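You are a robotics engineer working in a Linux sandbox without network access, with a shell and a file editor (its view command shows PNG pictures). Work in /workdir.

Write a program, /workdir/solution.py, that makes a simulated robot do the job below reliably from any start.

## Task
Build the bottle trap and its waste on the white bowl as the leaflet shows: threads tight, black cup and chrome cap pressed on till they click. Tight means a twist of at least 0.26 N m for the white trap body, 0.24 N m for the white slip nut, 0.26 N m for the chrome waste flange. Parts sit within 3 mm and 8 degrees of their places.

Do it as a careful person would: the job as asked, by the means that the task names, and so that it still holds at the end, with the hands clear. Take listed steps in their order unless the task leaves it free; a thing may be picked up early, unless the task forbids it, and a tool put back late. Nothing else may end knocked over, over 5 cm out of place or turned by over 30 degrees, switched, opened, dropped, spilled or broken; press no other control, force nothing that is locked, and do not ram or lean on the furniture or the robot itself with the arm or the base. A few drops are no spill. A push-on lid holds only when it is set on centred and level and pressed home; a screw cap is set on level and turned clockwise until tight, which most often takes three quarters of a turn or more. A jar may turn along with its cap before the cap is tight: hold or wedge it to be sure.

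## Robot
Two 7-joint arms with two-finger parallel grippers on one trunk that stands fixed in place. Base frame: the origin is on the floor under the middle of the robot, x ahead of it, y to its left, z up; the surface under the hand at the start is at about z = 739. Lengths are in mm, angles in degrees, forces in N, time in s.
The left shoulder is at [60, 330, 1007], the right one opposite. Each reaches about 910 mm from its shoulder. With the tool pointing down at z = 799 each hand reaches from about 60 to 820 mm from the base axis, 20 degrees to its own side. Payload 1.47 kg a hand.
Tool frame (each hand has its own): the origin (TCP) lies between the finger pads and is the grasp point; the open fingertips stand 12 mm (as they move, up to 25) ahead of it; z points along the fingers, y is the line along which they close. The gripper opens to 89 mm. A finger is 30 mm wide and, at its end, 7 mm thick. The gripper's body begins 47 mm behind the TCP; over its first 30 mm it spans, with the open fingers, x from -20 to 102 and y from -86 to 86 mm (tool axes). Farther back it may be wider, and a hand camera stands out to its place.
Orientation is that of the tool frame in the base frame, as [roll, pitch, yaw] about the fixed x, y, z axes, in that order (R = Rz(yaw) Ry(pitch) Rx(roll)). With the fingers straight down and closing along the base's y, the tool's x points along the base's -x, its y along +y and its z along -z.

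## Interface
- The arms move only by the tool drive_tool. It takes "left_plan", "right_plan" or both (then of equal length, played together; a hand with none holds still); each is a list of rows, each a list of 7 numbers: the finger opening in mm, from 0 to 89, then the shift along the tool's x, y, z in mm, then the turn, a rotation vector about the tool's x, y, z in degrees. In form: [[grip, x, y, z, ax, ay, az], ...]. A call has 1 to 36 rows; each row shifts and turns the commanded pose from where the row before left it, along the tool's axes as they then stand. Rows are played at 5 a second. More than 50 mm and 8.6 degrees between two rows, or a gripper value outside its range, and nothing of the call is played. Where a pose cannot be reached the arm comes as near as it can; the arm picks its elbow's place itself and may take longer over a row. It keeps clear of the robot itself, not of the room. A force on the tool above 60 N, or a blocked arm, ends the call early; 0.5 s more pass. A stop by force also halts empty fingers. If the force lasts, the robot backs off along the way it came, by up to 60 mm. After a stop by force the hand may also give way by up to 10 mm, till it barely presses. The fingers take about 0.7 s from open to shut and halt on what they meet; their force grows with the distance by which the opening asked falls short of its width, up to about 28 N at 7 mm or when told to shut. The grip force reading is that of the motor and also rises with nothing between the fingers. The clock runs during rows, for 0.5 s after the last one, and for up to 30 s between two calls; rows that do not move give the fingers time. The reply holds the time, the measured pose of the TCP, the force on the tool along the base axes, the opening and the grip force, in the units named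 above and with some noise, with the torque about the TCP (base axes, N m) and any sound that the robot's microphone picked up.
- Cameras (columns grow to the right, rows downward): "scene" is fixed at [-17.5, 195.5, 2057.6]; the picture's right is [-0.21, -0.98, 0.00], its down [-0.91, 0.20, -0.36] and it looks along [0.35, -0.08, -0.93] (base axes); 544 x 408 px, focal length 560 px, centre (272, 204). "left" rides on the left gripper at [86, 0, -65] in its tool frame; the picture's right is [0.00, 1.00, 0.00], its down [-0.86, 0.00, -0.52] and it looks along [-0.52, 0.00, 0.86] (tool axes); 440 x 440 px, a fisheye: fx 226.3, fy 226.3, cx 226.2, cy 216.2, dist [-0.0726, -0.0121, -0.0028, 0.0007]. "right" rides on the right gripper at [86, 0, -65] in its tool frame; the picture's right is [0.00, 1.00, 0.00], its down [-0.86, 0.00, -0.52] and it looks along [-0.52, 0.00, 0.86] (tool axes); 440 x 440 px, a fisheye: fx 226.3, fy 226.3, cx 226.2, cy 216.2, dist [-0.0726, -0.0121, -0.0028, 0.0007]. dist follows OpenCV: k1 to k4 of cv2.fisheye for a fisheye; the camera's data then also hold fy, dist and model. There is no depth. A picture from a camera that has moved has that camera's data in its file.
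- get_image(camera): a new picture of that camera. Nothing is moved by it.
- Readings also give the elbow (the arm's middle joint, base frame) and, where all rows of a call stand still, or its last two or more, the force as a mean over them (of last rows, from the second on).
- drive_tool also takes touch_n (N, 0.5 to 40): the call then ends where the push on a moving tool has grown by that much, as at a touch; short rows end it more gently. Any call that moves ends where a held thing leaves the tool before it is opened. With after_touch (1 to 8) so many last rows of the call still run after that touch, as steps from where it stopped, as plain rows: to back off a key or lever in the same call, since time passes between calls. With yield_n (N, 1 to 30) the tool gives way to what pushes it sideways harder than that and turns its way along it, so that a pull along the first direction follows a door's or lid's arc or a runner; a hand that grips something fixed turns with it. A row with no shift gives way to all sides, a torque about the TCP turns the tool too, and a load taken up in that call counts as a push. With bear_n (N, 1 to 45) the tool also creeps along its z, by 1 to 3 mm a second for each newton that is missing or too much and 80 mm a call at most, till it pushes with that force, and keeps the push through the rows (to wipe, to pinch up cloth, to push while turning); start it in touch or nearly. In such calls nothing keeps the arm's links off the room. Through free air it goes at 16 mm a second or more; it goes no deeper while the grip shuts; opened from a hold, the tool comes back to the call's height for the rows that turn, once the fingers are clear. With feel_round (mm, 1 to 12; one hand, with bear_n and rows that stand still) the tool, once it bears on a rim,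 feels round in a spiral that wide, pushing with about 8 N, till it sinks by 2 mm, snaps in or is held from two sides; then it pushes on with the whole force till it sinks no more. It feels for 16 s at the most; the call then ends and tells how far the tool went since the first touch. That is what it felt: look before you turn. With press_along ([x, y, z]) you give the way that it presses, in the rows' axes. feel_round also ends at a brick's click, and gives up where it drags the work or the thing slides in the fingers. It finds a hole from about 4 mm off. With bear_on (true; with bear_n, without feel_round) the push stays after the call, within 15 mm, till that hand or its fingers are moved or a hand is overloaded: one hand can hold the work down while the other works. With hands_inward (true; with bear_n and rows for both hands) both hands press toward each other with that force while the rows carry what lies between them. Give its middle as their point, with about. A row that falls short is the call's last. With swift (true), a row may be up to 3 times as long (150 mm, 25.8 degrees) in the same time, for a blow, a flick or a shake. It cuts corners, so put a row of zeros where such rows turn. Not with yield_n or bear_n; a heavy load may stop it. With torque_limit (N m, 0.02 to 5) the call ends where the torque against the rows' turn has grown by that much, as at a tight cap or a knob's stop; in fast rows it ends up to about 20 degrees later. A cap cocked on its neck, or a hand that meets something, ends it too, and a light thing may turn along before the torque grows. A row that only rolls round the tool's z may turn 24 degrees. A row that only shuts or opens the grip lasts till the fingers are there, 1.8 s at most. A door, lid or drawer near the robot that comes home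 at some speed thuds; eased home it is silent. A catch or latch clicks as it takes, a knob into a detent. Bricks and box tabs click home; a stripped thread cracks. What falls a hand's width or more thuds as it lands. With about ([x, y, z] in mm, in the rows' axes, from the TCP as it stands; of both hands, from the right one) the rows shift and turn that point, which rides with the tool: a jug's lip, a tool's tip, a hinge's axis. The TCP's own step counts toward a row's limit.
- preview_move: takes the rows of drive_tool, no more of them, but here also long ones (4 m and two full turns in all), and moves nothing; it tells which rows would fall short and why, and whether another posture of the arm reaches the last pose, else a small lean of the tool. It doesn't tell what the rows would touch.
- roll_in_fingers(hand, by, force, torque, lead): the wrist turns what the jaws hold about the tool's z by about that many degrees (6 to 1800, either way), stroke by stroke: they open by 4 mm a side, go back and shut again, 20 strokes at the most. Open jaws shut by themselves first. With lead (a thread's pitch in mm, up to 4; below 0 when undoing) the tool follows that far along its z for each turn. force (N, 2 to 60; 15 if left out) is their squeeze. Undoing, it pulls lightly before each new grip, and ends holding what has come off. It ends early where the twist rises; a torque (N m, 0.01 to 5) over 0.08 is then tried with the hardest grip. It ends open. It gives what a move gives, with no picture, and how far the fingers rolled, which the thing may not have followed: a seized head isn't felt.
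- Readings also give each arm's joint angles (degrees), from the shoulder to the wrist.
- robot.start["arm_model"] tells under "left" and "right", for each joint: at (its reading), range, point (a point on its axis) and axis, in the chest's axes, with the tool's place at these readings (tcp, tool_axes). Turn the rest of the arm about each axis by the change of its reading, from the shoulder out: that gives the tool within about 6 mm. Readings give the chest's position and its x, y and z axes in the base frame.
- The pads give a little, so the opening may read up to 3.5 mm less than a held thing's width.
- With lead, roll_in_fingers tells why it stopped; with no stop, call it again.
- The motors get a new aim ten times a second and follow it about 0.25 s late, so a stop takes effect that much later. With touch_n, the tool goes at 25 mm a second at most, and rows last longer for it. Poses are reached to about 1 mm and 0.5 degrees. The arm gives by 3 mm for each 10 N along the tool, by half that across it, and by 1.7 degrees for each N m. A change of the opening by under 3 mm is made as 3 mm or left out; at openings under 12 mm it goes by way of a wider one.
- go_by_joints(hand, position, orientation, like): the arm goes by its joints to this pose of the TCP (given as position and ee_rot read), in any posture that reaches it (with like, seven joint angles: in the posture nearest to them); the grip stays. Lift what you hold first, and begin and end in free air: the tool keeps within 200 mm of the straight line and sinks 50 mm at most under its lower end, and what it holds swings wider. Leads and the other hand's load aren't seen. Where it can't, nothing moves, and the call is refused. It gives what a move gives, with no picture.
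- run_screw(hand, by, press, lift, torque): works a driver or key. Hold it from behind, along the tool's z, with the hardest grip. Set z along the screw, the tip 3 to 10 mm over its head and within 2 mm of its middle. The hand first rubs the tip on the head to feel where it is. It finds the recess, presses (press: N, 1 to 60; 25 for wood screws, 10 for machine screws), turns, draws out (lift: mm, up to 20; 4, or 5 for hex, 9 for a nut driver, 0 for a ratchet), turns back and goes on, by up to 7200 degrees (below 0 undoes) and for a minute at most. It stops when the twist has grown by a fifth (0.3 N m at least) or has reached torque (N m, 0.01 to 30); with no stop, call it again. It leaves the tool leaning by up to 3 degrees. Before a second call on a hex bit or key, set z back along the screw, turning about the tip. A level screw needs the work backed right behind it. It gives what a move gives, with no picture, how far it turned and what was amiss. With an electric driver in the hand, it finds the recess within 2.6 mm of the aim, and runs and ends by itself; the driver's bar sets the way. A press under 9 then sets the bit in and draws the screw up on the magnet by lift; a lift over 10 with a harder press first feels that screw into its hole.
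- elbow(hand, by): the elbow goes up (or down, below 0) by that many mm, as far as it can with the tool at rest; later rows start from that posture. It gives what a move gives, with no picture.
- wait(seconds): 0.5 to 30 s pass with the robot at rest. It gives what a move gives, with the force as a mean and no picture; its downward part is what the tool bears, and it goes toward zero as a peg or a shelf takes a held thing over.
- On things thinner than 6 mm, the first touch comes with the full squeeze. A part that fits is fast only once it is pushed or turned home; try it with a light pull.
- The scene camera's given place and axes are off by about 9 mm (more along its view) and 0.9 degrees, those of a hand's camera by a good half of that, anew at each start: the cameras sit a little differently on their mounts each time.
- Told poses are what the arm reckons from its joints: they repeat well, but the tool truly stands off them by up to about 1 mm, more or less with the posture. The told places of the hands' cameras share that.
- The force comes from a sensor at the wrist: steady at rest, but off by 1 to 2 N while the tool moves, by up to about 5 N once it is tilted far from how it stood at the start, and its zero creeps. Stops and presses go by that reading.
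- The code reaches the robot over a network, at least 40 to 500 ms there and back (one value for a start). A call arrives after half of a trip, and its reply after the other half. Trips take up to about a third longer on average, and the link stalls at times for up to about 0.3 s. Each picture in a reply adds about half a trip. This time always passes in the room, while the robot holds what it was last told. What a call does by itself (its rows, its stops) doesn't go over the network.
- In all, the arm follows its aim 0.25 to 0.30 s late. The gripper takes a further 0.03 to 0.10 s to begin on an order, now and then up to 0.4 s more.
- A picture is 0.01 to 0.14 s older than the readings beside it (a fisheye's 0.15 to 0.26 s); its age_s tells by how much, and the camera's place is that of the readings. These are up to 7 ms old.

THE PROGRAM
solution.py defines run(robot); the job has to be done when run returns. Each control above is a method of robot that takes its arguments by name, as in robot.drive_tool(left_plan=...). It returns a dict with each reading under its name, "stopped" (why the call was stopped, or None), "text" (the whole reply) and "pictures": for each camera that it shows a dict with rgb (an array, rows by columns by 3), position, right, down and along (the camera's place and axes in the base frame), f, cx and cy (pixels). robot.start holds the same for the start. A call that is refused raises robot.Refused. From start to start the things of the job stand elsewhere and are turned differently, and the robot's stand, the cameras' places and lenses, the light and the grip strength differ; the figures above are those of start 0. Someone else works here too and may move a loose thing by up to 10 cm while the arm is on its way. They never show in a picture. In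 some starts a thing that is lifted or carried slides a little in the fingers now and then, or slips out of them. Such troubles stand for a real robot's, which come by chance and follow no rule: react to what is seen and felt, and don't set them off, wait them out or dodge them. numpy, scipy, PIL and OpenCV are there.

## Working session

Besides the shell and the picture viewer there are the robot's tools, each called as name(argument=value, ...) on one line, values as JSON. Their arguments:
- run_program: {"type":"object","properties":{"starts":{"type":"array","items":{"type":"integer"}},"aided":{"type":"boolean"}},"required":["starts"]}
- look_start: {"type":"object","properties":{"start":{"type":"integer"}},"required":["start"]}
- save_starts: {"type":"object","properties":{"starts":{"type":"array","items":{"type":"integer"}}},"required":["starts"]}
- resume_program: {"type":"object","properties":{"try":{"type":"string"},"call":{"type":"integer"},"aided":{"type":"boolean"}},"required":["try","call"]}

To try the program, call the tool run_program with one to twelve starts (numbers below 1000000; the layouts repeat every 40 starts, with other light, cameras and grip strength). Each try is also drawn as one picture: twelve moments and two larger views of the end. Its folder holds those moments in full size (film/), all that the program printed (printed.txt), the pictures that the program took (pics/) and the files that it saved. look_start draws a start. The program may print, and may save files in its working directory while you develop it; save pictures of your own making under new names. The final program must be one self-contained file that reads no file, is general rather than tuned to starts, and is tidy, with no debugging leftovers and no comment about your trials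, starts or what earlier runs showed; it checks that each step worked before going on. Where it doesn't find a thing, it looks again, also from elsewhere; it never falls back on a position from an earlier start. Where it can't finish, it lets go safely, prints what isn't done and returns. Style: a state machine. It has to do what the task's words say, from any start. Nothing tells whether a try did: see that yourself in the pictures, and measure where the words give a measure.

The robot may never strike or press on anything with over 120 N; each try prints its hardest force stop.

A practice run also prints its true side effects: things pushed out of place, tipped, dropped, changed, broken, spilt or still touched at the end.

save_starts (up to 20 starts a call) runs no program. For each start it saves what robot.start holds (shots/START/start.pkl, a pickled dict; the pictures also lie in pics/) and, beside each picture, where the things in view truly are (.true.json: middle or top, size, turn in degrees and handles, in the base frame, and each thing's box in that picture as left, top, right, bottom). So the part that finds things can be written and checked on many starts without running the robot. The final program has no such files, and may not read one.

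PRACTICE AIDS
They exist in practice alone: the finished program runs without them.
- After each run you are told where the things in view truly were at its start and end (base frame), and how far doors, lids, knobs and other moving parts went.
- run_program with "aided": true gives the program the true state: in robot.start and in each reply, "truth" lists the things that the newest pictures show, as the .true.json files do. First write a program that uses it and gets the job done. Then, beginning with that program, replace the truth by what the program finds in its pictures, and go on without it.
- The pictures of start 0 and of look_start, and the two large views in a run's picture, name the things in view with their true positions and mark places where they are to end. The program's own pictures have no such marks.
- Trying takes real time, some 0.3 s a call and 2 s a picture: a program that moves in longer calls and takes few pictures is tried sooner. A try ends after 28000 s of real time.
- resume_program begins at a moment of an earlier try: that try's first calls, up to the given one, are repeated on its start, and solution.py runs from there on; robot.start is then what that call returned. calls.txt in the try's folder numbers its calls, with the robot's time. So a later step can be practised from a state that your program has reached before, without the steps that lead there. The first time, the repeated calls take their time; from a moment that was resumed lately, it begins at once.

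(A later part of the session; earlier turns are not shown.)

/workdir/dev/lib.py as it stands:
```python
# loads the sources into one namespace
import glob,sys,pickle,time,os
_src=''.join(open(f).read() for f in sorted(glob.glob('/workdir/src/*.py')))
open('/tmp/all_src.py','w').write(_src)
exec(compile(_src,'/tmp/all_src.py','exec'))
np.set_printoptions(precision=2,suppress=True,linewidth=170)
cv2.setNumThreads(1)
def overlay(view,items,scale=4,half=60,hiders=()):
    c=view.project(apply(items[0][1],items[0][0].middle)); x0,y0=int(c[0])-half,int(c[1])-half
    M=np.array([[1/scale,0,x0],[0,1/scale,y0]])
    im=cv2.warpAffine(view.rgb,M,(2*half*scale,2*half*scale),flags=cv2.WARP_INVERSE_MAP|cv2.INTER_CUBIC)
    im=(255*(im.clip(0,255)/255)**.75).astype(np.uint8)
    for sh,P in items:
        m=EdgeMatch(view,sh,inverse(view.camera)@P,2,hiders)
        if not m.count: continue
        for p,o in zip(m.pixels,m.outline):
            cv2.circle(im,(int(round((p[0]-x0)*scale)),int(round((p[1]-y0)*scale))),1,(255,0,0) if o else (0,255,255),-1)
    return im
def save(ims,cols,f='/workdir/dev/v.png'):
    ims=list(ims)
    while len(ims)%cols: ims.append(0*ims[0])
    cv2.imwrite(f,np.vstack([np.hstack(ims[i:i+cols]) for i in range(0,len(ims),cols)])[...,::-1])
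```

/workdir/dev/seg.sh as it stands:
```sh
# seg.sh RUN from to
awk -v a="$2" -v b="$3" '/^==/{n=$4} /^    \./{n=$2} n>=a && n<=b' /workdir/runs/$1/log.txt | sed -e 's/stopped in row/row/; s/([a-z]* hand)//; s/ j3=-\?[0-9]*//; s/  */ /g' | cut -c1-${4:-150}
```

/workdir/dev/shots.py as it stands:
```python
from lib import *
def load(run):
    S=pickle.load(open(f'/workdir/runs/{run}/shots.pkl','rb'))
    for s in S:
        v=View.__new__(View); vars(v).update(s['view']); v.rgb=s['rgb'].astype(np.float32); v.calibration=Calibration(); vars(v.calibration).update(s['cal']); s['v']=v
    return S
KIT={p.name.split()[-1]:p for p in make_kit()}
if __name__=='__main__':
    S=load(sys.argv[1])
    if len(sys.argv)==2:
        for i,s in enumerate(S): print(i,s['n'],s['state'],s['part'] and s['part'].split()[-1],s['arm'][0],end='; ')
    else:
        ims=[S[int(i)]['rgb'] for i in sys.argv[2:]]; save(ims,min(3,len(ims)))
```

run_program(starts=[1000,1001,1002,1003,1004,1005,1006,1008,1009,1013,1015,1035], aided=true)

```text
start 1000: the program ran to its end; ended at 1355 s after 754 calls; force stops 0; side effects: none; picture: runs/038_start1000/film.png
truly, at the start (base frame, mm): green bowl seal middle [332.0, 131.0, 749.0], turned 86.0 degrees; grey inlet pipe middle [509.0, 232.0, 795.0], turned 62.0 degrees; blue cone washer middle [361.0, 342.0, 752.0], turned 65.0 degrees; yellow basin gasket middle [536.0, -248.0, 744.0], turned -176.0 degrees; teal hair catcher middle [516.0, -26.0, 770.0], turned 24.0 degrees; white trap body middle [443.0, 361.0, 772.0], turned 176.0 degrees; white slip nut middle [581.0, -93.0, 758.0], turned 29.0 degrees; black waste cup middle [457.0, 126.0, 771.0], turned -26.0 degrees; chrome waste flange middle [413.0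, -41.0, 764.0], turned 24.0 degrees; chrome waste cap middle [416.0, -202.0, 757.0], turned 111.0 degrees; white trap bowl middle [539.0, 106.0, 776.0], turned -86.0 degrees; trap parts board middle [494.0, 103.0, 751.0], turned -86.0 degrees; trap leaflet middle [788.0, 65.0, 871.0], turned -81.0 degrees
truly, at the end (base frame, mm): grey inlet pipe middle [538.0, 106.0, 893.0], turned 50.0 degrees; yellow basin gasket middle [539.0, 106.0, 970.0], turned -177.0 degrees; white trap body middle [539.0, 92.0, 834.0], turned -87.0 degrees; white slip nut middle [539.0, 106.0, 876.0], turned -27.0 degrees; black waste cup middle [538.0, 106.0, 946.0], turned -56.0 degrees; chrome waste flange middle [538.0, 106.0, 966.0], turned -17.0 degrees; chrome waste cap middle [538.0, 106.0, 996.0], turned 172.0 degrees
END built 10 t=1354 real=2359 set_on(nut)@380: the white slip nut has slipped out

start 1001: the program ran to its end; ended at 1125 s after 707 calls; force stops 0; side effects: none; picture: runs/038_start1001/film.png
truly, at the start (base frame, mm): green bowl seal middle [415.0, 185.0, 751.0], turned 149.0 degrees; grey inlet pipe middle [513.0, 217.0, 794.0], turned -176.0 degrees; blue cone washer middle [379.0, 317.0, 751.0], turned 69.0 degrees; yellow basin gasket middle [626.0, -175.0, 752.0], turned 158.0 degrees; teal hair catcher middle [486.0, -105.0, 768.0], turned 87.0 degrees; white trap body middle [487.0, 409.0, 769.0], turned 99.0 degrees; white slip nut middle [439.0, 82.0, 756.0], turned 150.0 degrees; black waste cup middle [485.0, -221.0, 769.0], turned -11.0 degrees; chrome waste flange middle [387.0, -44.0, 762.0], turned -13.0 degrees; chrome waste cap middle [387.0, -199.0, 756.0], turned 79.0 degrees; white trap bowl middle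 [536.0, 88.0, 774.0], turned -89.0 degrees; trap parts board middle [491.0, 87.0, 750.0], turned -89.0 degrees
truly, at the end (base frame, mm): grey inlet pipe middle [536.0, 89.0, 892.0], turned 168.0 degrees; yellow basin gasket middle [536.0, 89.0, 969.0], turned -142.0 degrees; white trap body middle [535.0, 75.0, 832.0], turned -90.0 degrees; white slip nut middle [535.0, 89.0, 874.0], turned 82.0 degrees; black waste cup middle [536.0, 89.0, 944.0], turned 3.0 degrees; chrome waste flange middle [536.0, 89.0, 964.0], turned -60.0 degrees; chrome waste cap middle [537.0, 89.0, 995.0], turned 141.0 degrees
END built 10 t=1125 real=2141

start 1002: the program ran to its end; ended at 1570 s after 882 calls; force stops 0; side effects: none; picture: runs/038_start1002/film.png
truly, at the start (base frame, mm): green bowl seal middle [682.0, -62.0, 763.0], turned -17.0 degrees; grey inlet pipe middle [663.0, 86.0, 806.0], turned -167.0 degrees; blue cone washer middle [470.0, 222.0, 763.0], turned -19.0 degrees; yellow basin gasket middle [702.0, -285.0, 764.0], turned 171.0 degrees; teal hair catcher middle [479.0, -219.0, 781.0], turned 11.0 degrees; white trap body middle [574.0, 288.0, 783.0], turned -177.0 degrees; white slip nut middle [490.0, -20.0, 769.0], turned -142.0 degrees; black waste cup middle [554.0, -424.0, 773.0], turned -143.0 degrees; chrome waste flange middle [534.0, -116.0, 775.0], turned 10.0 degrees; chrome waste cap middle [554.0, -200.0, 768.0], turned -160.0 degrees; white trap bowl middle [602.0, 0.0, 787.0], turned -86.0 degrees; trap parts board middle [557.0, -4.0, 762.0], turned -86.0 degrees
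truly, at the end (base frame, mm): 
setbacks built 6 t=1570 real=2486 check(body)@274: the white trap body isn't seen at its place | press(pipe)@369: the grey inlet pipe stands 7.6 mm off its place | grasp(cup)@546: the black waste cup has moved | locate(cup)@554: the black waste cup has moved | press(gasket)@660: the hand didn't meet the yellow basin gasket | survey(gasket)@707: the yellow basin gasket isn't to be seen | survey(gasket)@793: the yellow basin gasket isn't to be seen | survey(gasket)@879: the yellow basin gasket isn't to be seen

start 1003: the program ran to its end; ended at 1373 s after 699 calls; force stops 0; side effects: none; picture: runs/038_start1003/film.png
truly, at the start (base frame, mm): green bowl seal middle [464.0, 68.0, 754.0], turned -171.0 degrees; grey inlet pipe middle [691.0, 184.0, 799.0], turned -83.0 degrees; blue cone washer middle [691.0, 265.0, 756.0], turned 22.0 degrees; yellow basin gasket middle [513.0, -148.0, 757.0], turned 73.0 degrees; teal hair catcher middle [627.0, -225.0, 774.0], turned -175.0 degrees; white trap body middle [692.0, 418.0, 770.0], turned 145.0 degrees; white slip nut middle [505.0, 173.0, 762.0], turned -76.0 degrees; black waste cup middle [742.0, -4.0, 775.0], turned -12.0 degrees; chrome waste flange middle [540.0, -56.0, 768.0], turned 0.0 degrees; chrome waste cap middle [650.0, -118.0, 761.0], turned -87.0 degrees; trap parts board middle [626.0, 60.0, 755.0], turned -83.0 degrees; white trap bowl middle [670.0, 65.0, 780.0], turned -83.0 degrees
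truly, at the end (base frame, mm): green bowl seal middle [427.0, 478.0, 747.0], turned 117.0 degrees; grey inlet pipe middle [692.0, 184.0, 799.0], turned -83.0 degrees; blue cone washer middle [691.0, 265.0, 756.0], turned 22.0 degrees; yellow basin gasket middle [513.0, -148.0, 757.0], turned 73.0 degrees; teal hair catcher middle [627.0, -225.0, 774.0], turned -175.0 degrees; white trap body middle [692.0, 418.0, 770.0], turned 145.0 degrees; white slip nut middle [506.0, 173.0, 762.0], turned -76.0 degrees; black waste cup middle [742.0, -4.0, 775.0], turned -12.0 degrees; chrome waste flange middle [540.0, -56.0, 768.0], turned 0.0 degrees; chrome waste cap middle [650.0, -118.0, 761.0], turned -87.0 degrees
setbacks built 0 t=1372 real=2156 press(seal)@154: the green bowl seal stands -2.9 mm off its place | press(seal)@170: the green bowl seal stands -4.4 mm off its place | survey(seal)@257: the green bowl seal isn't to be seen | survey(seal)@345: the green bowl seal isn't to be seen | survey(seal)@433: the green bowl seal isn't to be seen | survey(seal)@521: the green bowl seal isn't to be seen | survey(seal)@610: the green bowl seal isn't to be seen | survey(seal)@699: the green bowl seal isn't to be seen

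start 1004: the program ran to its end; ended at 1281 s after 715 calls; force stops 0; side effects: none; picture: runs/038_start1004/film.png
truly, at the start (base frame, mm): green bowl seal middle [615.0, 60.0, 756.0], turned 135.0 degrees; grey inlet pipe middle [547.0, -109.0, 799.0], turned -69.0 degrees; blue cone washer middle [371.0, 266.0, 756.0], turned -57.0 degrees; yellow basin gasket middle [373.0, -126.0, 757.0], turned 146.0 degrees; teal hair catcher middle [392.0, -222.0, 773.0], turned -165.0 degrees; white trap body middle [543.0, 230.0, 776.0], turned -42.0 degrees; white slip nut middle [348.0, -42.0, 761.0], turned -105.0 degrees; black waste cup middle [568.0, -322.0, 774.0], turned 61.0 degrees; chrome waste flange middle [464.0, -309.0, 767.0], turned -160.0 degrees; chrome waste cap middle [493.0, -206.0, 761.0], turned 85.0 degrees; white trap bowl middle [532.0, -13.0, 779.0], turned -89.0 degrees; trap parts board middle [487.0, -13.0, 755.0], turned -89.0 degrees
truly, at the end (base frame, mm): green bowl seal middle [532.0, -13.0, 806.0], turned 47.0 degrees; grey inlet pipe middle [532.0, -14.0, 897.0], turned 170.0 degrees; yellow basin gasket middle [531.0, -14.0, 974.0], turned 172.0 degrees; teal hair catcher middle [532.0, -13.0, 978.0], turned -121.0 degrees; white trap body middle [531.0, -27.0, 837.0], turned -92.0 degrees; white slip nut middle [532.0, -14.0, 879.0], turned 113.0 degrees; black waste cup middle [532.0, -14.0, 949.0], turned 117.0 degrees; chrome waste flange middle [532.0, -14.0, 969.0], turned -144.0 degrees; chrome waste cap middle [532.0, -13.0, 999.0], turned 130.0 degrees
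END built 10 t=1280 real=2407 grasp(washer)@330: the blue cone washer isn't seen in the fingers | locate(washer)@341: the blue cone washer has moved

start 1005: the program ran to its end; ended at 1840 s after 1120 calls; force stops 0; side effects: none; picture: runs/038_start1005/film.png
truly, at the start (base frame, mm): green bowl seal middle [505.0, 10.0, 754.0], turned -118.0 degrees; grey inlet pipe middle [556.0, 173.0, 797.0], turned 42.0 degrees; blue cone washer middle [347.0, 327.0, 754.0], turned 46.0 degrees; yellow basin gasket middle [505.0, -173.0, 755.0], turned 144.0 degrees; teal hair catcher middle [400.0, -179.0, 771.0], turned 31.0 degrees; white trap body middle [551.0, 425.0, 773.0], turned -92.0 degrees; white slip nut middle [328.0, 61.0, 759.0], turned 167.0 degrees; black waste cup middle [350.0, -96.0, 772.0], turned -177.0 degrees; chrome waste flange middle [381.0, -12.0, 765.0], turned -84.0 degrees; chrome waste cap middle [478.0, -88.0, 758.0], turned -68.0 degrees; white trap bowl middle [499.0, 111.0, 777.0], turned -84.0 degrees; trap parts board middle [454.0, 106.0, 753.0], turned -84.0 degrees; trap leaflet middle [738.0, 51.0, 873.0], turned -84.0 degrees
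truly, at the end (base frame, mm): yellow basin gasket middle [1014.0, -96.0, 769.0], turned -153.0 degrees; teal hair catcher middle [400.0, -179.0, 771.0], turned 31.0 degrees; white trap body middle [498.0, 82.0, 836.0], turned -75.0 degrees; white slip nut middle [491.0, 87.0, 879.0], turned 158.0 degrees; chrome waste flange middle [381.0, -12.0, 765.0], turned -84.0 degrees; chrome waste cap middle [478.0, -88.0, 758.0], turned -68.0 degrees
setbacks built 6 t=1839 real=2456 check(gasket)@543: the yellow basin gasket isn't seen at its place | survey(gasket)@591: the yellow basin gasket isn't to be seen | survey(gasket)@678: the yellow basin gasket isn't to be seen | survey(gasket)@765: the yellow basin gasket isn't to be seen | survey(gasket)@855: the yellow basin gasket isn't to be seen | survey(gasket)@943: the yellow basin gasket isn't to be seen | survey(gasket)@1030: the yellow basin gasket isn't to be seen | survey(gasket)@1120: the yellow basin gasket isn't to be seen

start 1006: the program ran to its end; ended at 1354 s after 782 calls; force stops 0; side effects: none; picture: runs/038_start1006/film.png
truly, at the start (base frame, mm): green bowl seal middle [443.0, 75.0, 753.0], turned -4.0 degrees; grey inlet pipe middle [670.0, -95.0, 798.0], turned 85.0 degrees; blue cone washer middle [569.0, 259.0, 755.0], turned 144.0 degrees; yellow basin gasket middle [476.0, -18.0, 756.0], turned 66.0 degrees; teal hair catcher middle [466.0, -173.0, 773.0], turned -11.0 degrees; white trap body middle [762.0, 287.0, 773.0], turned 10.0 degrees; white slip nut middle [447.0, 152.0, 758.0], turned -115.0 degrees; black waste cup middle [503.0, -352.0, 765.0], turned -117.0 degrees; chrome waste flange middle [467.0, -251.0, 767.0], turned 31.0 degrees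; chrome waste cap middle [584.0, -168.0, 760.0], turned 132.0 degrees
truly, at the end (base frame, mm): grey inlet pipe middle [641.0, 31.0, 896.0], turned 84.0 degrees; yellow basin gasket middle [641.0, 32.0, 973.0], turned 31.0 degrees; white trap body middle [640.0, 18.0, 837.0], turned -100.0 degrees; white slip nut middle [642.0, 32.0, 879.0], turned -146.0 degrees; black waste cup middle [641.0, 31.0, 949.0], turned -35.0 degrees; chrome waste flange middle [641.0, 31.0, 969.0], turned -7.0 degrees; chrome waste cap middle [641.0, 31.0, 999.0], turned 162.0 degrees
END built 10 t=1354 real=2758 locate(seal)@121: the green bowl seal has moved | screw(flange)@604: the fingers have missed the chrome waste flange | screw(flange)@662: the fingers have missed the chrome waste flange

start 1008: the program ran to its end; ended at 1216 s after 759 calls; force stops 0; side effects: none; picture: runs/038_start1008/film.png
truly, at the start (base frame, mm): green bowl seal middle [323.0, 210.0, 757.0], turned 3.0 degrees; grey inlet pipe middle [522.0, 170.0, 800.0], turned -164.0 degrees; blue cone washer middle [413.0, 356.0, 757.0], turned -167.0 degrees; yellow basin gasket middle [572.0, -108.0, 758.0], turned 22.0 degrees; teal hair catcher middle [422.0, -90.0, 775.0], turned 30.0 degrees; white trap body middle [495.0, 408.0, 777.0], turned -127.0 degrees; white slip nut middle [327.0, 97.0, 763.0], turned -87.0 degrees; black waste cup middle [481.0, 234.0, 776.0], turned -108.0 degrees; chrome waste flange middle [345.0, -102.0, 769.0], turned -153.0 degrees; chrome waste cap middle [375.0, -3.0, 762.0], turned 21.0 degrees; white trap bowl middle [496.0, 106.0, 781.0], turned -88.0 degrees; trap parts board middle [451.0, 105.0, 756.0], turned -88.0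 degrees
truly, at the end (base frame, mm): grey inlet pipe middle [495.0, 107.0, 898.0], turned 135.0 degrees; yellow basin gasket middle [495.0, 106.0, 975.0], turned 53.0 degrees; white trap body middle [496.0, 93.0, 839.0], turned -90.0 degrees; white slip nut middle [496.0, 107.0, 881.0], turned -111.0 degrees; black waste cup middle [495.0, 107.0, 951.0], turned -139.0 degrees; chrome waste flange middle [495.0, 107.0, 971.0], turned -137.0 degrees; chrome waste cap middle [495.0, 107.0, 1001.0], turned 66.0 degrees
END built 10 t=1216 real=2396 press(pipe)@330: the grey inlet pipe stands 14.6 mm off its place | press(pipe)@347: the grey inlet pipe stands 6.1 mm off its place

start 1009: the program ran to its end; ended at 1481 s after 764 calls; force stops 2, the hardest at 60 N; side effects: none; picture: runs/038_start1009/film.png
truly, at the start (base frame, mm): green bowl seal middle [362.0, -143.0, 760.0], turned 158.0 degrees; grey inlet pipe middle [476.0, -20.0, 803.0], turned -167.0 degrees; blue cone washer middle [371.0, 92.0, 760.0], turned 149.0 degrees; yellow basin gasket middle [501.0, -179.0, 761.0], turned 119.0 degrees; teal hair catcher middle [294.0, -240.0, 778.0], turned -115.0 degrees; white trap body middle [509.0, 171.0, 780.0], turned 86.0 degrees; white slip nut middle [274.0, -3.0, 766.0], turned -171.0 degrees; black waste cup middle [506.0, -391.0, 779.0], turned -70.0 degrees; chrome waste flange middle [311.0, -379.0, 772.0], turned -83.0 degrees; chrome waste cap middle [405.0, -272.0, 765.0], turned 20.0 degrees; white trap bowl middle [451.0, -87.0, 784.0], turned -91.0 degrees; trap parts board middle [406.0, -87.0, 759.0], turned -91.0 degrees; trap leaflet middle [729.0, -83.0, 879.0], turned -89.0 degrees
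truly, at the end (base frame, mm): grey inlet pipe middle [450.0, -88.0, 901.0], turned 85.0 degrees; yellow basin gasket middle [451.0, -88.0, 978.0], turned -167.0 degrees; teal hair catcher middle [450.0, -88.0, 983.0], turned -70.0 degrees; white trap body middle [450.0, -101.0, 842.0], turned -93.0 degrees; white slip nut middle [450.0, -87.0, 884.0], turned -24.0 degrees; black waste cup middle [450.0, -88.0, 954.0], turned -3.0 degrees; chrome waste flange middle [450.0, -88.0, 974.0], turned -143.0 degrees; chrome waste cap middle [450.0, -88.0, 1004.0], turned 4.0 degrees
END built 10 t=1481 real=2573 press(washer)@385: the right arm didn't get there: stopped in row 2 (right hand): the force on the tool passed its limit at 60 N (the readings are fro | grasp(flange)@598: the fingers have missed the chrome waste flange | locate(flange)@605: the chrome waste flange has moved

start 1013: the program ran to its end; ended at 1198 s after 720 calls; force stops 0; side effects: none; picture: runs/038_start1013/film.png
truly, at the start (base frame, mm): green bowl seal middle [306.0, -30.0, 756.0], turned 108.0 degrees; grey inlet pipe middle [365.0, 77.0, 802.0], turned -71.0 degrees; blue cone washer middle [534.0, 114.0, 759.0], turned -103.0 degrees; yellow basin gasket middle [325.0, -286.0, 759.0], turned 164.0 degrees; teal hair catcher middle [478.0, -230.0, 776.0], turned 127.0 degrees; white trap body middle [578.0, 269.0, 778.0], turned -119.0 degrees; white slip nut middle [394.0, -45.0, 764.0], turned 77.0 degrees; black waste cup middle [582.0, -159.0, 777.0], turned -43.0 degrees; chrome waste flange middle [387.0, -151.0, 770.0], turned -88.0 degrees; chrome waste cap middle [468.0, -322.0, 763.0], turned -137.0 degrees; white trap bowl middle [512.0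, -36.0, 782.0], turned -88.0 degrees; trap parts board middle [467.0, -38.0, 758.0], turned -88.0 degrees
truly, at the end (base frame, mm): grey inlet pipe middle [512.0, -36.0, 900.0], turned 142.0 degrees; yellow basin gasket middle [511.0, -36.0, 977.0], turned -122.0 degrees; teal hair catcher middle [512.0, -36.0, 981.0], turned 171.0 degrees; white trap body middle [513.0, -50.0, 840.0], turned -87.0 degrees; white slip nut middle [512.0, -36.0, 882.0], turned -107.0 degrees; black waste cup middle [512.0, -36.0, 952.0], turned -13.0 degrees; chrome waste flange middle [512.0, -36.0, 972.0], turned -87.0 degrees; chrome waste cap middle [512.0, -36.0, 1002.0], turned -77.0 degrees
END built 10 t=1198 real=2260

start 1015: the program ran to its end; ended at 1244 s after 755 calls; force stops 0; side effects: none; picture: runs/038_start1015/film.png
truly, at the start (base frame, mm): green bowl seal middle [622.0, 61.0, 745.0], turned -37.0 degrees; grey inlet pipe middle [387.0, 129.0, 788.0], turned -100.0 degrees; blue cone washer middle [543.0, 404.0, 742.0], turned 174.0 degrees; yellow basin gasket middle [382.0, -24.0, 746.0], turned -25.0 degrees; teal hair catcher middle [403.0, -126.0, 762.0], turned -6.0 degrees; white trap body middle [362.0, 243.0, 765.0], turned 141.0 degrees; white slip nut middle [401.0, -199.0, 750.0], turned -44.0 degrees; black waste cup middle [579.0, -165.0, 763.0], turned -107.0 degrees; chrome waste flange middle [503.0, -40.0, 756.0], turned -178.0 degrees; chrome waste cap middle [495.0, -123.0, 750.0], turned 106.0 degrees; white trap bowl middle [543.0, 74.0, 768.0], turned -85.0 degrees; trap parts board middle [499.0, 71.0, 744.0], turned -85.0 degrees
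truly, at the end (base frame, mm): grey inlet pipe middle [542.0, 76.0, 886.0], turned -102.0 degrees; yellow basin gasket middle [542.0, 76.0, 963.0], turned 12.0 degrees; white trap body middle [544.0, 62.0, 826.0], turned -87.0 degrees; white slip nut middle [543.0, 76.0, 868.0], turned -79.0 degrees; black waste cup middle [542.0, 76.0, 938.0], turned -111.0 degrees; chrome waste flange middle [542.0, 76.0, 958.0], turned -172.0 degrees; chrome waste cap middle [543.0, 76.0, 989.0], turned 151.0 degrees
END built 10 t=1244 real=2351 grasp(catcher)@626: the teal hair catcher has slipped out

start 1035: the program ran to its end; ended at 1614 s after 904 calls; force stops 0; side effects: none; picture: runs/038_start1035/film.png
truly, at the start (base frame, mm): green bowl seal middle [559.0, 120.0, 750.0], turned -68.0 degrees; grey inlet pipe middle [454.0, 135.0, 784.0], turned -86.0 degrees; blue cone washer middle [482.0, 222.0, 750.0], turned -118.0 degrees; yellow basin gasket middle [558.0, -8.0, 751.0], turned 17.0 degrees; teal hair catcher middle [583.0, -225.0, 767.0], turned -137.0 degrees; white trap body middle [729.0, 268.0, 769.0], turned -86.0 degrees; white slip nut middle [679.0, 128.0, 755.0], turned -64.0 degrees; black waste cup middle [714.0, -48.0, 768.0], turned 21.0 degrees; chrome waste flange middle [628.0, -91.0, 761.0], turned -152.0 degrees; chrome waste cap middle [650.0, -238.0, 754.0], turned -86.0 degrees; trap parts board middle [640.0, 27.0, 749.0], turned -86.0 degrees; white trap bowl middle [685.0, 30.0, 773.0], turned -86.0 degrees
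truly, at the end (base frame, mm): grey inlet pipe middle [685.0, 30.0, 891.0], turned -44.0 degrees; yellow basin gasket middle [684.0, 30.0, 967.0], turned 43.0 degrees; teal hair catcher middle [684.0, 31.0, 972.0], turned -92.0 degrees; white trap body middle [685.0, 17.0, 831.0], turned -91.0 degrees; white slip nut middle [685.0, 30.0, 873.0], turned 1.0 degrees; black waste cup middle [685.0, 30.0, 943.0], turned -69.0 degrees; chrome waste flange middle [685.0, 30.0, 963.0], turned 148.0 degrees; chrome waste cap middle [684.0, 31.0, 994.0], turned -146.0 degrees
END built 10 t=1614 real=2924 set_on(seal)@135: the green bowl seal isn't seen in the fingers | locate(cup)@516: the black waste cup has gone | screw(flange)@688: the fingers have missed the chrome waste flange | screw(flange)@718: the fingers have missed the chrome waste flange | screw(flange)@755: the fingers have missed the chrome waste flange | screw(flange)@774: the fingers have missed the chrome waste flange
```

```bash
cd /workdir; sh dev/seg.sh 038_start1005 516 543 160; sh dev/seg.sh 038_start1002 645 661 160
```

```text
== set_on gasket 516 877s real 1510
 . 517 880s l go<approach 3 [ 503.8 -174. 906.1] F [-0.4 0.2 -0.6] Tz -0.02 g 18.4 
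 . 518 882s l go<approach J [ 498.9 108.2 1034.6] F [-0.2 0.5 -0.5] Tz -0.01 g 18.4 dq1
 . 519 884s l go<approach 2 [ 498.7 109.4 1014.4] F [-0.3 0.5 -0.6] Tz 0.00 g 18.4 
 fit see_load gasket 0.90 moved [-0.1 0.1 0.1] true [499.0, 109.0, 991.0] z236 yaw-170 t0 err [-1.3 0.4 -0.7] t0.2 yaw45
 fit see_load gasket 0.91 moved [ 0.2 -0.2 0.6] true [499.0, 109.0, 991.0] z236 yaw-170 t0 err [-1. 0.2 -0.2] t0.4 yaw45
 fit see_load gasket 0.91 moved [ 0.2 -0.2 0.6] true [499.0, 109.0, 991.0] z236 yaw-170 t0 err [-1. 0.2 -0.2] t0.4 yaw45
 support 0.65 [-0.1 0.1 -0. ] true [499.0, 110.0, 947.0] z174 yaw-150 t0 err [-0.4 -0.3 0.6] t0.0 yaw0
 . 522 886s l set_on<run 2 [ 500.3 109.1 1004.6] F [-0.4 0.3 -0.2] Tz 0.00 g 18.4 
 . 523 888s l lower<set_on 5 [499.8 109.2 994.7] F [ 0. 0.3 -0.5] Tz 0.00 g 18.4 
 . 524 890s l bear<set_on 3 [500.4 109.5 994.2] F [-0.5 0.3 10.4] Tz 0.00 g 18.4 
 . 525 891s l bear<set_on 3 [500.3 109.5 994.3] F [-0.6 0.4 0. ] Tz -0.01 g 18.4 
 . 526 892s l set_grip<let_go 1 [500.2 109.5 994.3] F [-0.5 0.3 -0.6] Tz 0.00 g 0.0 
 . 527 894s l back_out<let_go 3 [ 499.7 109.4 1031.5] F [-0.3 0.4 -0.9] Tz -0.01 g 0.0 
== press gasket 527 894s real 1533
 . 528 895s l set_grip<go 1 [ 499.8 109.4 1031.3] F [-0.4 0.5 -0.6] Tz 0.00 g 88.8 
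 . 529 896s l go<approach J [ 498.8 109.6 1060.6] F [-0.1 0. -0.1] Tz 0.00 g 88.8 dq0
 . 530 898s l go<approach 7 [499. 109.3 959.5] F [-0.4 0. -0.3] Tz 0.00 g 88.8 
 . 532 900s l press_home<press 1 [498.2 110. 955. ] F [-0.3 -0.1 -0.2] Tz -0.01 g 88.8 
 . 533 904s l press_home<press 14 [499.3 109.6 930.9] F [-0.5 0.3 0.4] Tz 0.01 g 88.8 row 14 : TOUCH
 . 534 905s l bear<press_home 3 [498.5 109.8 930.4] F [ 0.8 1. 11.9] Tz -0.01 g 88.8 
 . 535 906s l bear<press_home 2 [498.4 109.9 930.4] F [ 0.6 1.3 21.5] Tz -0.01 g 88.8 
 . 536 908s l bear<press_home 5 [498.2 110.1 930.5] F [0.5 0.1 2.1] Tz 0.00 g 88.8 
 . 537 909s l back_out<press_home 3 [498.1 109.6 959.5] F [-0.3 0.1 -0.1] Tz -0.01 g 88.8 heard: thud
 pressed gasket 0.0 clicks 0
== check gasket 537 909s real 1561
 . 538 910s l go<look_at J [ 498.7 109.2 1032.6] F [-0.3 0.3 -0.4] Tz -0.01 g 88.8 dq1
 . 541 915s l go<look_at J [ 498.9 109.5 1032.2] F [-0.3 0.3 -0.3] Tz 0.00 g 88.8 dq0
 fit find_on_stack gasket 0.04 moved [-0.8 1.1 1.8] true [1014.0, -96.0, 769.0] z-19 yaw-153 t90 err [-516.1 206.8 204.7] t0.8 yaw-0
CHECK: the yellow basin gasket isn't seen at its place
== recover gasket 543 916s real 1573
== inspect gasket 543 916s real 1573
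 . 645 1213s r go<approach 2 [ 600.1 3. 1023.7] F [ 1.1 -0.6 -0.8] Tz 0.04 g 18.4 
 fit see_load gasket 0.91 moved [ 0.5 0.2 -0. ] true [600.0, 4.0, 1001.0] z236 yaw177 t0 err [-0.1 0.5 0.4] t0.3 yaw45
 fit see_load gasket 0.92 moved [0.8 0.3 0.2] true [600.0, 4.0, 1001.0] z236 yaw177 t0 err [0.1 0.6 0.6] t0.1 yaw45
 fit see_load gasket 0.92 moved [0.8 0.3 0.2] true [600.0, 4.0, 1001.0] z236 yaw177 t0 err [0.1 0.6 0.6] t0.1 yaw45
 support 0.80 [-0.3 -0.3 0. ] true [600.0, 4.0, 957.0] z174 yaw176 t1 err [-0.8 0.3 -0. ] t0.0 yaw-0
 . 648 1216s r set_on<run 3 [ 598.9 3.5 1011.9] F [ 1.5 -0.5 -0.5] Tz 0.04 g 18.4 
 . 649 1218s r lower<set_on 5 [ 599.2 3. 1004.2] F [ 1. -0.8 2.4] Tz 0.03 g 18.7 
 . 650 1220s r bear<set_on 3 [ 598.5 5. 1004.6] F [ 1.2 1.7 11.3] Tz -0.01 g 20.9 
 . 651 1222s r bear<set_on 3 [ 598.7 3.6 1007.1] F [ 1.2 -0.2 0.3] Tz 0.03 g 17.3 row 3 : the held thing left the tool
 . 652 1223s r bear<set_on 1 [ 600. 3. 1007.] F [1. 0.5 3.1] Tz 0.02 g 17.6 
 . 653 1224s r set_grip<let_go 1 [ 600.3 2.8 1007.3] F [1.5 0. 3.3] Tz 0.04 g 0.0 
 . 654 1225s r back_out<let_go 3 [ 599.4 2.7 1032.9] F [ 1.2 -0.6 -0.5] Tz 0.03 g 0.0 heard: thud row 3 : the held thing left the tool
 . 655 1226s r back_out<let_go 1 [ 599.2 2.5 1039.8] F [ 1.2 -0.5 -0.7] Tz 0.02 g 0.0 
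== press gasket 655 1226s real 2047
 . 656 1228s r set_grip<go 1 [ 599.3 2.5 1040.3] F [ 1.1 -0.5 -0.7] Tz 0.03 g 88.9 heard: thud
 . 657 1230s r go<approach 5 [599.5 3.1 969.7] F [ 1.3 -0.4 -0.2] Tz 0.03 g 88.9 
 . 659 1232s r press_home<press 1 [599.8 2.2 964.4] F [ 1.6 -0.5 -0.3] Tz 0.04 g 88.9 
 . 660 1236s r press_home<press 14 [599.9 2.5 936.6] F [ 1.2 -0.1 2.4] Tz 0.04 g 88.9 
PRESS: the hand didn't meet the yellow basin gasket
== recover gasket 660 1236s real 2062
 . 661 1237s r back_out<recover 3 [600.1 2.5 968.7] F [ 1.2 -0.3 -0.5] Tz 0.03 g 88.9 
== inspect gasket 661 1237s real 2066
```

```bash
cd /workdir; sh dev/seg.sh 038_start1003 128 180 160
```

```text
 . 128 261s l set_grip<grasp 1 [458.4 66.7 774.5] F [-0.2 0.3 0.4] Tz 0.01 g 18.4 
 . 129 263s l back_out<grasp 4 [444.8 65.6 819.9] F [0.2 0.7 0.1] Tz -0.02 g 18.4 
 fit see_load seal 0.84 moved [0.2 0.2 0.1] true [451.0, 66.0, 799.0] z35 yaw-171 t17 err [ 0.7 0.3 -0.2] t17.7 yaw-89
 fit see_load seal 0.86 moved [0. 0.2 0.4] true [451.0, 66.0, 799.0] z35 yaw-171 t17 err [0.5 0.3 0. ] t18.2 yaw-89
 fit see_load seal 0.86 moved [0. 0.2 0.4] true [451.0, 66.0, 799.0] z35 yaw-171 t17 err [0.5 0.3 0. ] t18.1 yaw-89
 load left lean 0 State.SET_ON
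== set_on seal 131 264s real 353
 . 132 267s l go<approach 3 [444.4 65.7 900.3] F [0.2 0.3 0.3] Tz 0.00 g 18.4 
 . 133 270s l go<approach J [670.6 64.7 891.9] F [0.2 0.5 0.6] Tz 0.01 g 18.4 dq0
 . 134 272s l go<approach 3 [670.5 65.1 851.7] F [-0.2 0.3 0.7] Tz 0.01 g 18.4 
 fit see_load seal 0.66 moved [ 0.1 -0.2 -0. ] true [670.0, 65.0, 829.0] z73 yaw-51 t0 err [0.4 0.1 0.2] t1.2 yaw30
 fit see_load seal 0.68 moved [ 0.4 -0.4 0.4] true [670.0, 65.0, 829.0] z73 yaw-51 t0 err [ 0.6 -0.2 0.6] t0.9 yaw30
 fit see_load seal 0.68 moved [ 0.4 -0.4 0.4] true [670.0, 65.0, 829.0] z73 yaw-51 t0 err [ 0.6 -0.1 0.6] t1.0 yaw30
 support 0.78 [-0.2 0. -0. ] true [670.0, 66.0, 780.0] z-0 yaw-83 t0 err [ 0.3 -0.7 0.1] t0.0 yaw0
 . 137 276s l set_on<run 3 [670.3 66. 838.9] F [-0.4 0.4 0.4] Tz 0.01 g 18.4 
 . 138 277s l lower<set_on 4 [670.5 65.8 832.1] F [-0.8 0.8 3.5] Tz 0.02 g 18.4 
 . 139 279s l bear<set_on 3 [670.4 65.7 831.9] F [ 0.5 0. 12.5] Tz 0.01 g 18.4 
 . 140 280s l bear<set_on 3 [670.2 65.6 831.8] F [-0.4 0.5 2.3] Tz 0.02 g 18.4 
 . 141 282s l set_grip<let_go 1 [669.6 65.9 831.4] F [-0.2 0.1 0.1] Tz 0.02 g 0.0 
 . 142 284s l back_out<let_go 3 [670.1 65.8 867.8] F [-0.1 0. 0.1] Tz 0.01 g 0.0 
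== press seal 142 284s real 385
 . 143 285s l set_grip<go 1 [670. 65.8 867.7] F [-0.1 0.1 0.1] Tz 0.01 g 41.2 
 . 144 286s l go<approach 1 [670.1 65.7 866.3] F [-0.4 0.2 0.4] Tz 0.02 g 41.2 
 . 146 289s l press_home<press 1 [670.3 64.5 861.4] F [-0.5 -0.1 0.5] Tz 0.02 g 41.2 
 . 147 293s l press_home<press 15 [671. 64.9 839. ] F [-0.2 0.5 1. ] Tz 0.02 g 41.2 row 14 : TOUCH
 . 148 294s l bear<press_home 3 [668.6 65.4 835.6] F [ 1.1 -0.1 3.5] Tz 0.02 g 41.6 
 . 149 296s l press_home<press 2 [668.7 66.1 831.6] F [-0.9 1.1 3.1] Tz 0.01 g 41.2 row 2 : TOUCH
 . 150 298s l bear<press_home 3 [670.4 66.1 831.7] F [-3.2 2.5 14.2] Tz 0.01 g 37.2 
 . 151 300s l bear<press_home 2 [670.3 65.7 831.3] F [-2. 2.5 20.5] Tz 0.00 g 39.1 
 . 152 302s l bear<press_home 4 [670.4 65.7 831.8] F [-2.3 2.2 5.6] Tz 0.01 g 37.6 
 . 153 303s l back_out<press_home 3 [669.8 65. 856.2] F [-0.1 0.5 0.6] Tz 0.01 g 40.9 row 3 : the held thing left the tool
 . 154 304s l back_out<press_home 1 [669.9 65.2 866.6] F [-0.2 0.4 0. ] Tz 0.01 g 40.9 
 pressed seal -2.9 clicks 0
PRESS: the green bowl seal stands -2.9 mm off its place
== recover seal 154 304s real 435
== inspect seal 154 304s real 435
 . 155 306s l go<look_at J [670.2 64.7 866.4] F [0. 0.3 0.4] Tz 0.01 g 40.9 dq1
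 . 158 311s l go<look_at J [670.4 65.5 866.4] F [-0.2 0.2 0.2] Tz 0.01 g 40.9 dq1
 fit find_on_stack seal 0.80 moved [0. 0.3 2.2] true [670.0, 66.0, 809.0] z51 yaw-51 t3 err [ 0.2 -0.3 -0.1] t2.5 yaw0
 fit find_on_stack seal 0.79 moved [ 0. 0.2 -3.6] true [670.0, 66.0, 809.0] z51 yaw-51 t3 err [ 0.2 -0.3 0. ] t2.6 yaw0
== press seal 160 313s real 444
 . 161 316s l go<approach J [670.8 65.1 867.7] F [-0.3 0.1 0.2] Tz 0.01 g 40.9 dq0
 . 163 319s l press_home<press 1 [669.6 65.1 862.6] F [-0.3 0.5 -0.2] Tz 0.01 g 40.9 
 . 164 322s l press_home<press 15 [670.1 64.2 838.8] F [-0.5 0.5 0.9] Tz 0.02 g 40.9 row 14 : TOUCH
 . 165 324s l bear<press_home 3 [667.9 67.6 832.4] F [0.8 0.1 2.7] Tz 0.03 g 41.2 
 . 166 325s l press_home<press 2 [669. 67.1 831.7] F [-0.1 0.1 2.4] Tz 0.02 g 42.4 row 2 : TOUCH
 . 167 327s l bear<press_home 3 [669.5 67. 830.2] F [-2.5 2.8 13.1] Tz 0.01 g 51.7 
 . 168 328s l bear<press_home 2 [669.7 67.1 829.8] F [-3.5 2.9 21.1] Tz 0.01 g 51.7 
 . 169 330s l bear<press_home 4 [669.7 66.8 830.1] F [-2.2 1.8 6. ] Tz 0.01 g 51.7 
 . 170 332s l back_out<press_home 3 [669.5 65.4 864.4] F [-0.2 0.2 -0.6] Tz 0.01 g 51.7 
 pressed seal -4.4 clicks 0
PRESS: the green bowl seal stands -4.4 mm off its place
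== recover seal 170 332s real 483
== inspect seal 170 332s real 483
 . 171 334s l go<look_at J [656.9 71.4 864.1] F [-0.2 0.2 -0.2] Tz 0.00 g 51.7 dq1
 . 174 339s l go<look_at J [670.1 64.6 866.9] F [-0.3 0.2 0.1] Tz 0.01 g 51.7 dq1
 fit find_on_stack seal 0.29 moved [-0.7 0.6 1.3] true [668.0, 64.0, 845.0] z85 yaw-155 t5 err [ 1.6 1.9 -37.1] t0.4 yaw0
 fit find_on_stack seal 0.33 moved [0.2 0.6 4.5] true [668.0, 64.0, 845.0] z85 yaw-155 t5 err [ 2.6 1.9 -27.9] t0.9 yaw-0
== choose seal 176 341s real 499
== survey seal 176 341s real 499
 . 177 344s l go<look_down 1 [670.4 65.4 885.7] F [-0.1 0.2 -0.3] Tz 0.01 g 51.7 
 . 178 345s l set_grip<go 1 [670.4 65.4 885.8] F [-0.1 0.2 -0.3] Tz 0.02 g 51.7 
 . 179 349s l go<look_down J [482.8 141.6 926.2] F [ 0.3 0.4 -0.5] Tz -0.01 g 51.7 dq2
```

```bash
cd /workdir/dev; cat > t29.py <<'EOF'
# heights of a part in set_on and press, from the tool's z
import re,glob,sys
import numpy as np
part=sys.argv[2]
for f in sorted(glob.glob('/workdir/runs/'+sys.argv[1]+'/log.txt')):
    on=False; out=[]; z0=None
    for l in open(f):
        if l.startswith('=='):
            w=l.split(); on=w[2]==part and w[1] in('set_on','press','check'); st=w[1]
        elif on:
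            m=re.search(r'\d+s \w (\S+) \S+ \[([^\]]*)\] F \[([^\]]*)\].* g ([\d.]+)',l)
            if m:
                p=np.array(m[2].split(),float); F=np.array(m[3].split(),float)
                if st=='set_on' and m[1].startswith(('lower','bear')): out.append('%s%.1f/%.0f%s'%(m[1][0],p[2]-z0,F[2],'g%.0f'%float(m[4]) if abs(float(m[4])-g0)>1.4 else ''))
                if 'thud' in l: out.append('THUD')
                if not m[1].startswith(('lower','bear')): g0=float(m[4])
            elif 'fit see_load' in l: z0=p[2]-float(re.search(r' z(-?\d+)',l)[1])
            elif 'pressed' in l: out.append('P'+l.split()[2])
            elif 'find_on_stack' in l: out.append(re.search(r' (z-?\d+) \S+ (t\d+)',l).expand(r'\1\2'))
    if out: print(f.split('/')[-2].replace('_start','.'),'g%.0f'%g0,*out)
EOF
python3 t29.py '03[128]*' gasket | cut -c1-130; echo;  python3 t29.py '03[128]*' seal | cut -c1-130
```

```text
031.10 g42 l218.8/1 b216.8/10 b216.9/2 P0.6 z217t0
031.14 g42 l218.9/0 b216.6/10 b216.7/1 P0.1 z216t0
031.25 g42 l215.9/2 b214.8/10 b214.9/1 P0.4 z217t0
031.26 g42 l216.5/2 b216.3/13 b216.5/1 P0.2 z217t0
031.27 g42 l216.9/-0 b216.4/10 b216.6/-0 P0.4 z217t0
031.30 g42 l215.5/1 b215.4/12 b215.5/1 P0.3 z216t0
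031.38 g42 l216.3/2 b216.0/12 b215.9/1 P0.3 z216t0
032.11 g42 l215.6/3 b215.3/12 b215.3/1 P0.3 z216t0
032.12 g42 l217.0/5 b214.1/12 b214.0/3 P0.5 z218t0
032.16 g42 l216.6/3 b216.4/13 b216.6/1 P0.4 z216t0
032.19 g42 l215.7/3 b215.6/12 b215.7/0 P-0.1 z216t0
032.20 g42 l216.5/3 b215.5/12 b215.7/2 P0.4 z217t0
032.21 g41 l215.4/3 b214.8/13 b214.9/1 P0.2 z216t0
032.23 g42 l216.6/3 b216.5/13 b216.7/1 P0.4 z217t0
032.28 g42 l218.1/0 b214.5/8 b214.7/1 P0.6 z217t0
032.29 g42 l215.4/3 b212.4/8 b212.5/0 P0.3 z216t0
032.7 g42 l215.2/2 b215.0/13 b215.4/0 P0.5 z216t0
038.1000 g89 l219.0/-0 b216.5/8 b216.6/0 P0.1 z217t0
038.1001 g89 l214.8/1 b214.7/13 b215.0/1 P0.2 z216t0
038.1002 g89 l216.5/2 b216.9/11g21 b219.4/0 b219.3/3 THUD THUD
038.1004 g89 l217.0/3 b216.5/13 b216.6/1 P0.3 z217t0
038.1005 g89 l216.3/-0 b215.8/10 b215.9/0 THUD P0.0 z-19t90
038.1006 g89 l216.6/-1 b213.8/7 b213.9/-0 P-0.0 z217t0
038.1008 g89 l215.7/2 b215.4/11 b215.5/0 P-0.1 z216t0
038.1009 g89 l217.4/1 b216.9/11 b216.9/0 P-0.0 z217t0
038.1013 g89 l215.9/3 b213.1/11 b213.0/3 P0.5 z217t0
038.1015 g89 l216.6/2 b216.5/13 b216.7/1 P0.4 z216t0
038.1035 g89 l215.6/2 b212.9/10 b212.7/2 P-0.3 z217t0

031.10 g41 l53.3/4 b48.8/8 b49.0/2 P-0.2 z50t0
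031.14 g41 l53.6/0 b51.3/9 b51.5/0 P-1.4 z50t0
031.19 g40 l54.0/3 b52.3/9 b52.3/1 P-0.1 z49t0
031.20 g40 l53.7/1 b53.4/11 b53.2/1 P-0.4 z50t0
031.21 g40 l53.1/0 b52.9/12 b53.0/1 P-0.2 z49t0
031.25 g41 l53.8/0 b53.3/10 b53.5/1 P-0.7 z50t0
031.26 g40 l54.6/4 b50.4/7 b50.6/1 P-1.2 z50t0
031.27 g40 l53.7/2 b49.6/6 b49.6/0 P-0.3 z50t0
031.28 g40 l53.4/2 b51.9/12 b52.0/1 P-0.7 z50t0
031.30 g41 l53.7/3 b52.0/9 b52.1/2 P-0.3 z49t0
031.35 g41 l52.8/0 b49.4/8 b49.5/1 P-0.3 z49t0
031.38 g41 l52.9/-0 b51.6/10 b51.6/0 P-0.3 z49t0
032.11 g41 l51.6/3 b47.1/6 b47.2/0 P-0.3 z49t0
032.12 g41 l55.1/-0 b54.9/11 b54.9/1 P-0.9 z51t0
032.16 g41 l51.2/2 b47.5/8 b47.6/1 P-0.3 z49t0
032.19 g41 l53.6/3 b52.7/12 b52.7/0 P-0.3 z49t0
032.20 g40 l53.8/4 b53.1/11 b53.0/1 P-0.4 z50t0
032.21 g40 l53.7/0 b53.3/12 b53.4/1 P-1.1 z49t0
032.23 g41 l53.0/-0 b51.8/12 b52.0/-0 P-0.0 z50t0
032.28 g41 l53.5/4 b52.7/11 b52.5/1 P-0.3 z50t0
032.29 g41 l52.4/2 b48.2/8 b48.7/2 P-0.2 z49t0
032.30 g40 l53.6/-0 b53.4/10 b53.4/-0 P-0.9 z49t0
032.35 g41 l52.3/4 b48.7/8 b48.7/1 P-0.2 z49t0
032.7 g41 l52.6/3 b48.5/6 b48.7/0 P-0.1 z49t0
038.1000 g41 l53.0/1 b49.1/9 b49.3/1 P-0.9 z50t0
038.1001 g40 l54.0/0 b53.0/11 b53.1/1 P-0.9 z49t0
038.1002 g40 l53.1/0 b49.5/8 b49.7/1 P-0.8 z50t0
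038.1003 g52 l53.4/4 b53.2/12 b53.1/2 P-2.9 P-4.4
038.1004 g41 l53.1/3 b48.7/6 b49.1/1 P-0.1 z50t0
038.1005 g41 l53.5/4 b49.7/7 b49.7/1 P0.0 z49t0
038.1006 g40 l53.5/3 b53.3/11 b53.5/1 P-0.5 z50t0
038.1008 g41 l53.9/1 b51.0/9 b51.0/1 P-0.3 z49t0
038.1009 g40 l54.1/-0 b51.5/7 b51.6/1 P-0.2 z50t0
038.1013 g41 l54.6/3 b50.4/6 b50.5/1 P-0.0 z50t0
038.1015 g40 l53.4/0 b51.5/8 b51.3/1 P0.1 z49t0
038.1035 g41 l54.0/0 b52.7/10 b52.8/1 P-1.0 z50t0
```

```bash
cd /workdir; grep "MISSING" runs/038_start100[235]/log.txt | cut -c1-130 | uniq; sh dev/seg.sh 038_start1003 180 215 160 | grep -v "go<look" ; cd dev; cat > t30.py <<'EOF'
import re,glob,sys,collections
import numpy as np
D=collections.defaultdict(list)
for f in sorted(glob.glob('/workdir/runs/'+sys.argv[1]+'/log.txt')):
    for l in open(f):
        if l.startswith('=='): st=l.split()[1]
        elif 'fit find_on_stack' in l and st=='check':
            m=re.search(r'find_on_stack (\w+) ([\d.]+) moved \[([^\]]*)\].* t([\d.]+) yaw\S+$',l)
            if m and float(m[2])>.48: D[m[1]].append((float(m[2]),float(m[3].split()[2]),float(m[4])))
for k,v in D.items(): print(k,len(v),*np.percentile(v,[0,5,50,95,100],axis=0).T.round(2))
EOF
python3 t30.py '03[128]*'; python3 shots.py 038_start1003 | tr ';' '\n' | grep inspect
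```

```text
runs/038_start1002/log.txt:   MISSING gasket true [192.0, 9.0, 51.0] z-713 yaw-46 t180
runs/038_start1003/log.txt:   MISSING seal true [362.0, 440.0, 1065.0] z306 yaw12 t5
runs/038_start1003/log.txt:   MISSING seal true [361.0, 440.0, 1065.0] z306 yaw11 t4
runs/038_start1003/log.txt:   MISSING seal true [362.0, 441.0, 1065.0] z306 yaw11 t5
runs/038_start1003/log.txt:   MISSING seal true [362.0, 441.0, 1065.0] z306 yaw11 t4
runs/038_start1003/log.txt:   MISSING seal true [353.0, 459.0, 1061.0] z301 yaw11 t6
runs/038_start1003/log.txt:   MISSING seal true [427.0, 478.0, 747.0] z-9 yaw117 t0
runs/038_start1005/log.txt:   MISSING gasket true [1014.0, -96.0, 769.0] z-19 yaw-153 t90
seal 35 [0.77 0.8  0.87 0.91 0.92] [-1.2  -0.92 -0.5  -0.07  0.1 ] [0.   0.17 0.4  0.73 1.  ]
pipe 31 [0.78 0.78 0.85 0.87 0.88] [-1.  -1.  -0.4  0.1  0.3] [0.   0.05 0.2  0.8  0.9 ]
cup 28 [0.76 0.77 0.84 0.89 0.9 ] [-1.5  -0.9  -0.3   0.53  0.6 ] [0.  0.1 0.3 0.5 0.8]
gasket 26 [0.6  0.78 0.89 0.92 0.92] [-1.6  -0.88 -0.4  -0.02  0.1 ] [0.2  0.32 0.7  1.3  1.4 ]
flange 25 [0.75 0.75 0.81 0.84 0.87] [-1.9  -1.64 -0.8  -0.2   0.1 ] [0.1  0.32 0.8  1.   1.4 ]
catcher 24 [0.52 0.54 0.7  0.79 0.82] [-2.   -1.6  -1.1  -0.52 -0.5 ] [0.   0.1  0.35 0.5  0.6 ]
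cap 24 [0.72 0.75 0.82 0.87 0.87] [-2.7  -2.21 -1.05 -0.2   0.8 ] [0.3  0.6  1.4  2.48 2.6 ]
washer 21 [0.6  0.71 0.83 0.9  0.91] [-2.  -1.8 -1.1 -0.8 -0.6] [0.1 0.1 0.2 0.3 0.3]
 33 157 inspect seal l
 34 160 inspect seal l
 35 173 inspect seal l
 36 176 inspect seal l
 63 262 inspect seal l
 64 265 inspect seal l
 91 350 inspect seal l
 92 353 inspect seal l
 119 438 inspect seal l
 120 441 inspect seal l
 147 526 inspect seal l
 148 530 inspect seal l
 175 615 inspect seal l
 176 618 inspect seal l
```

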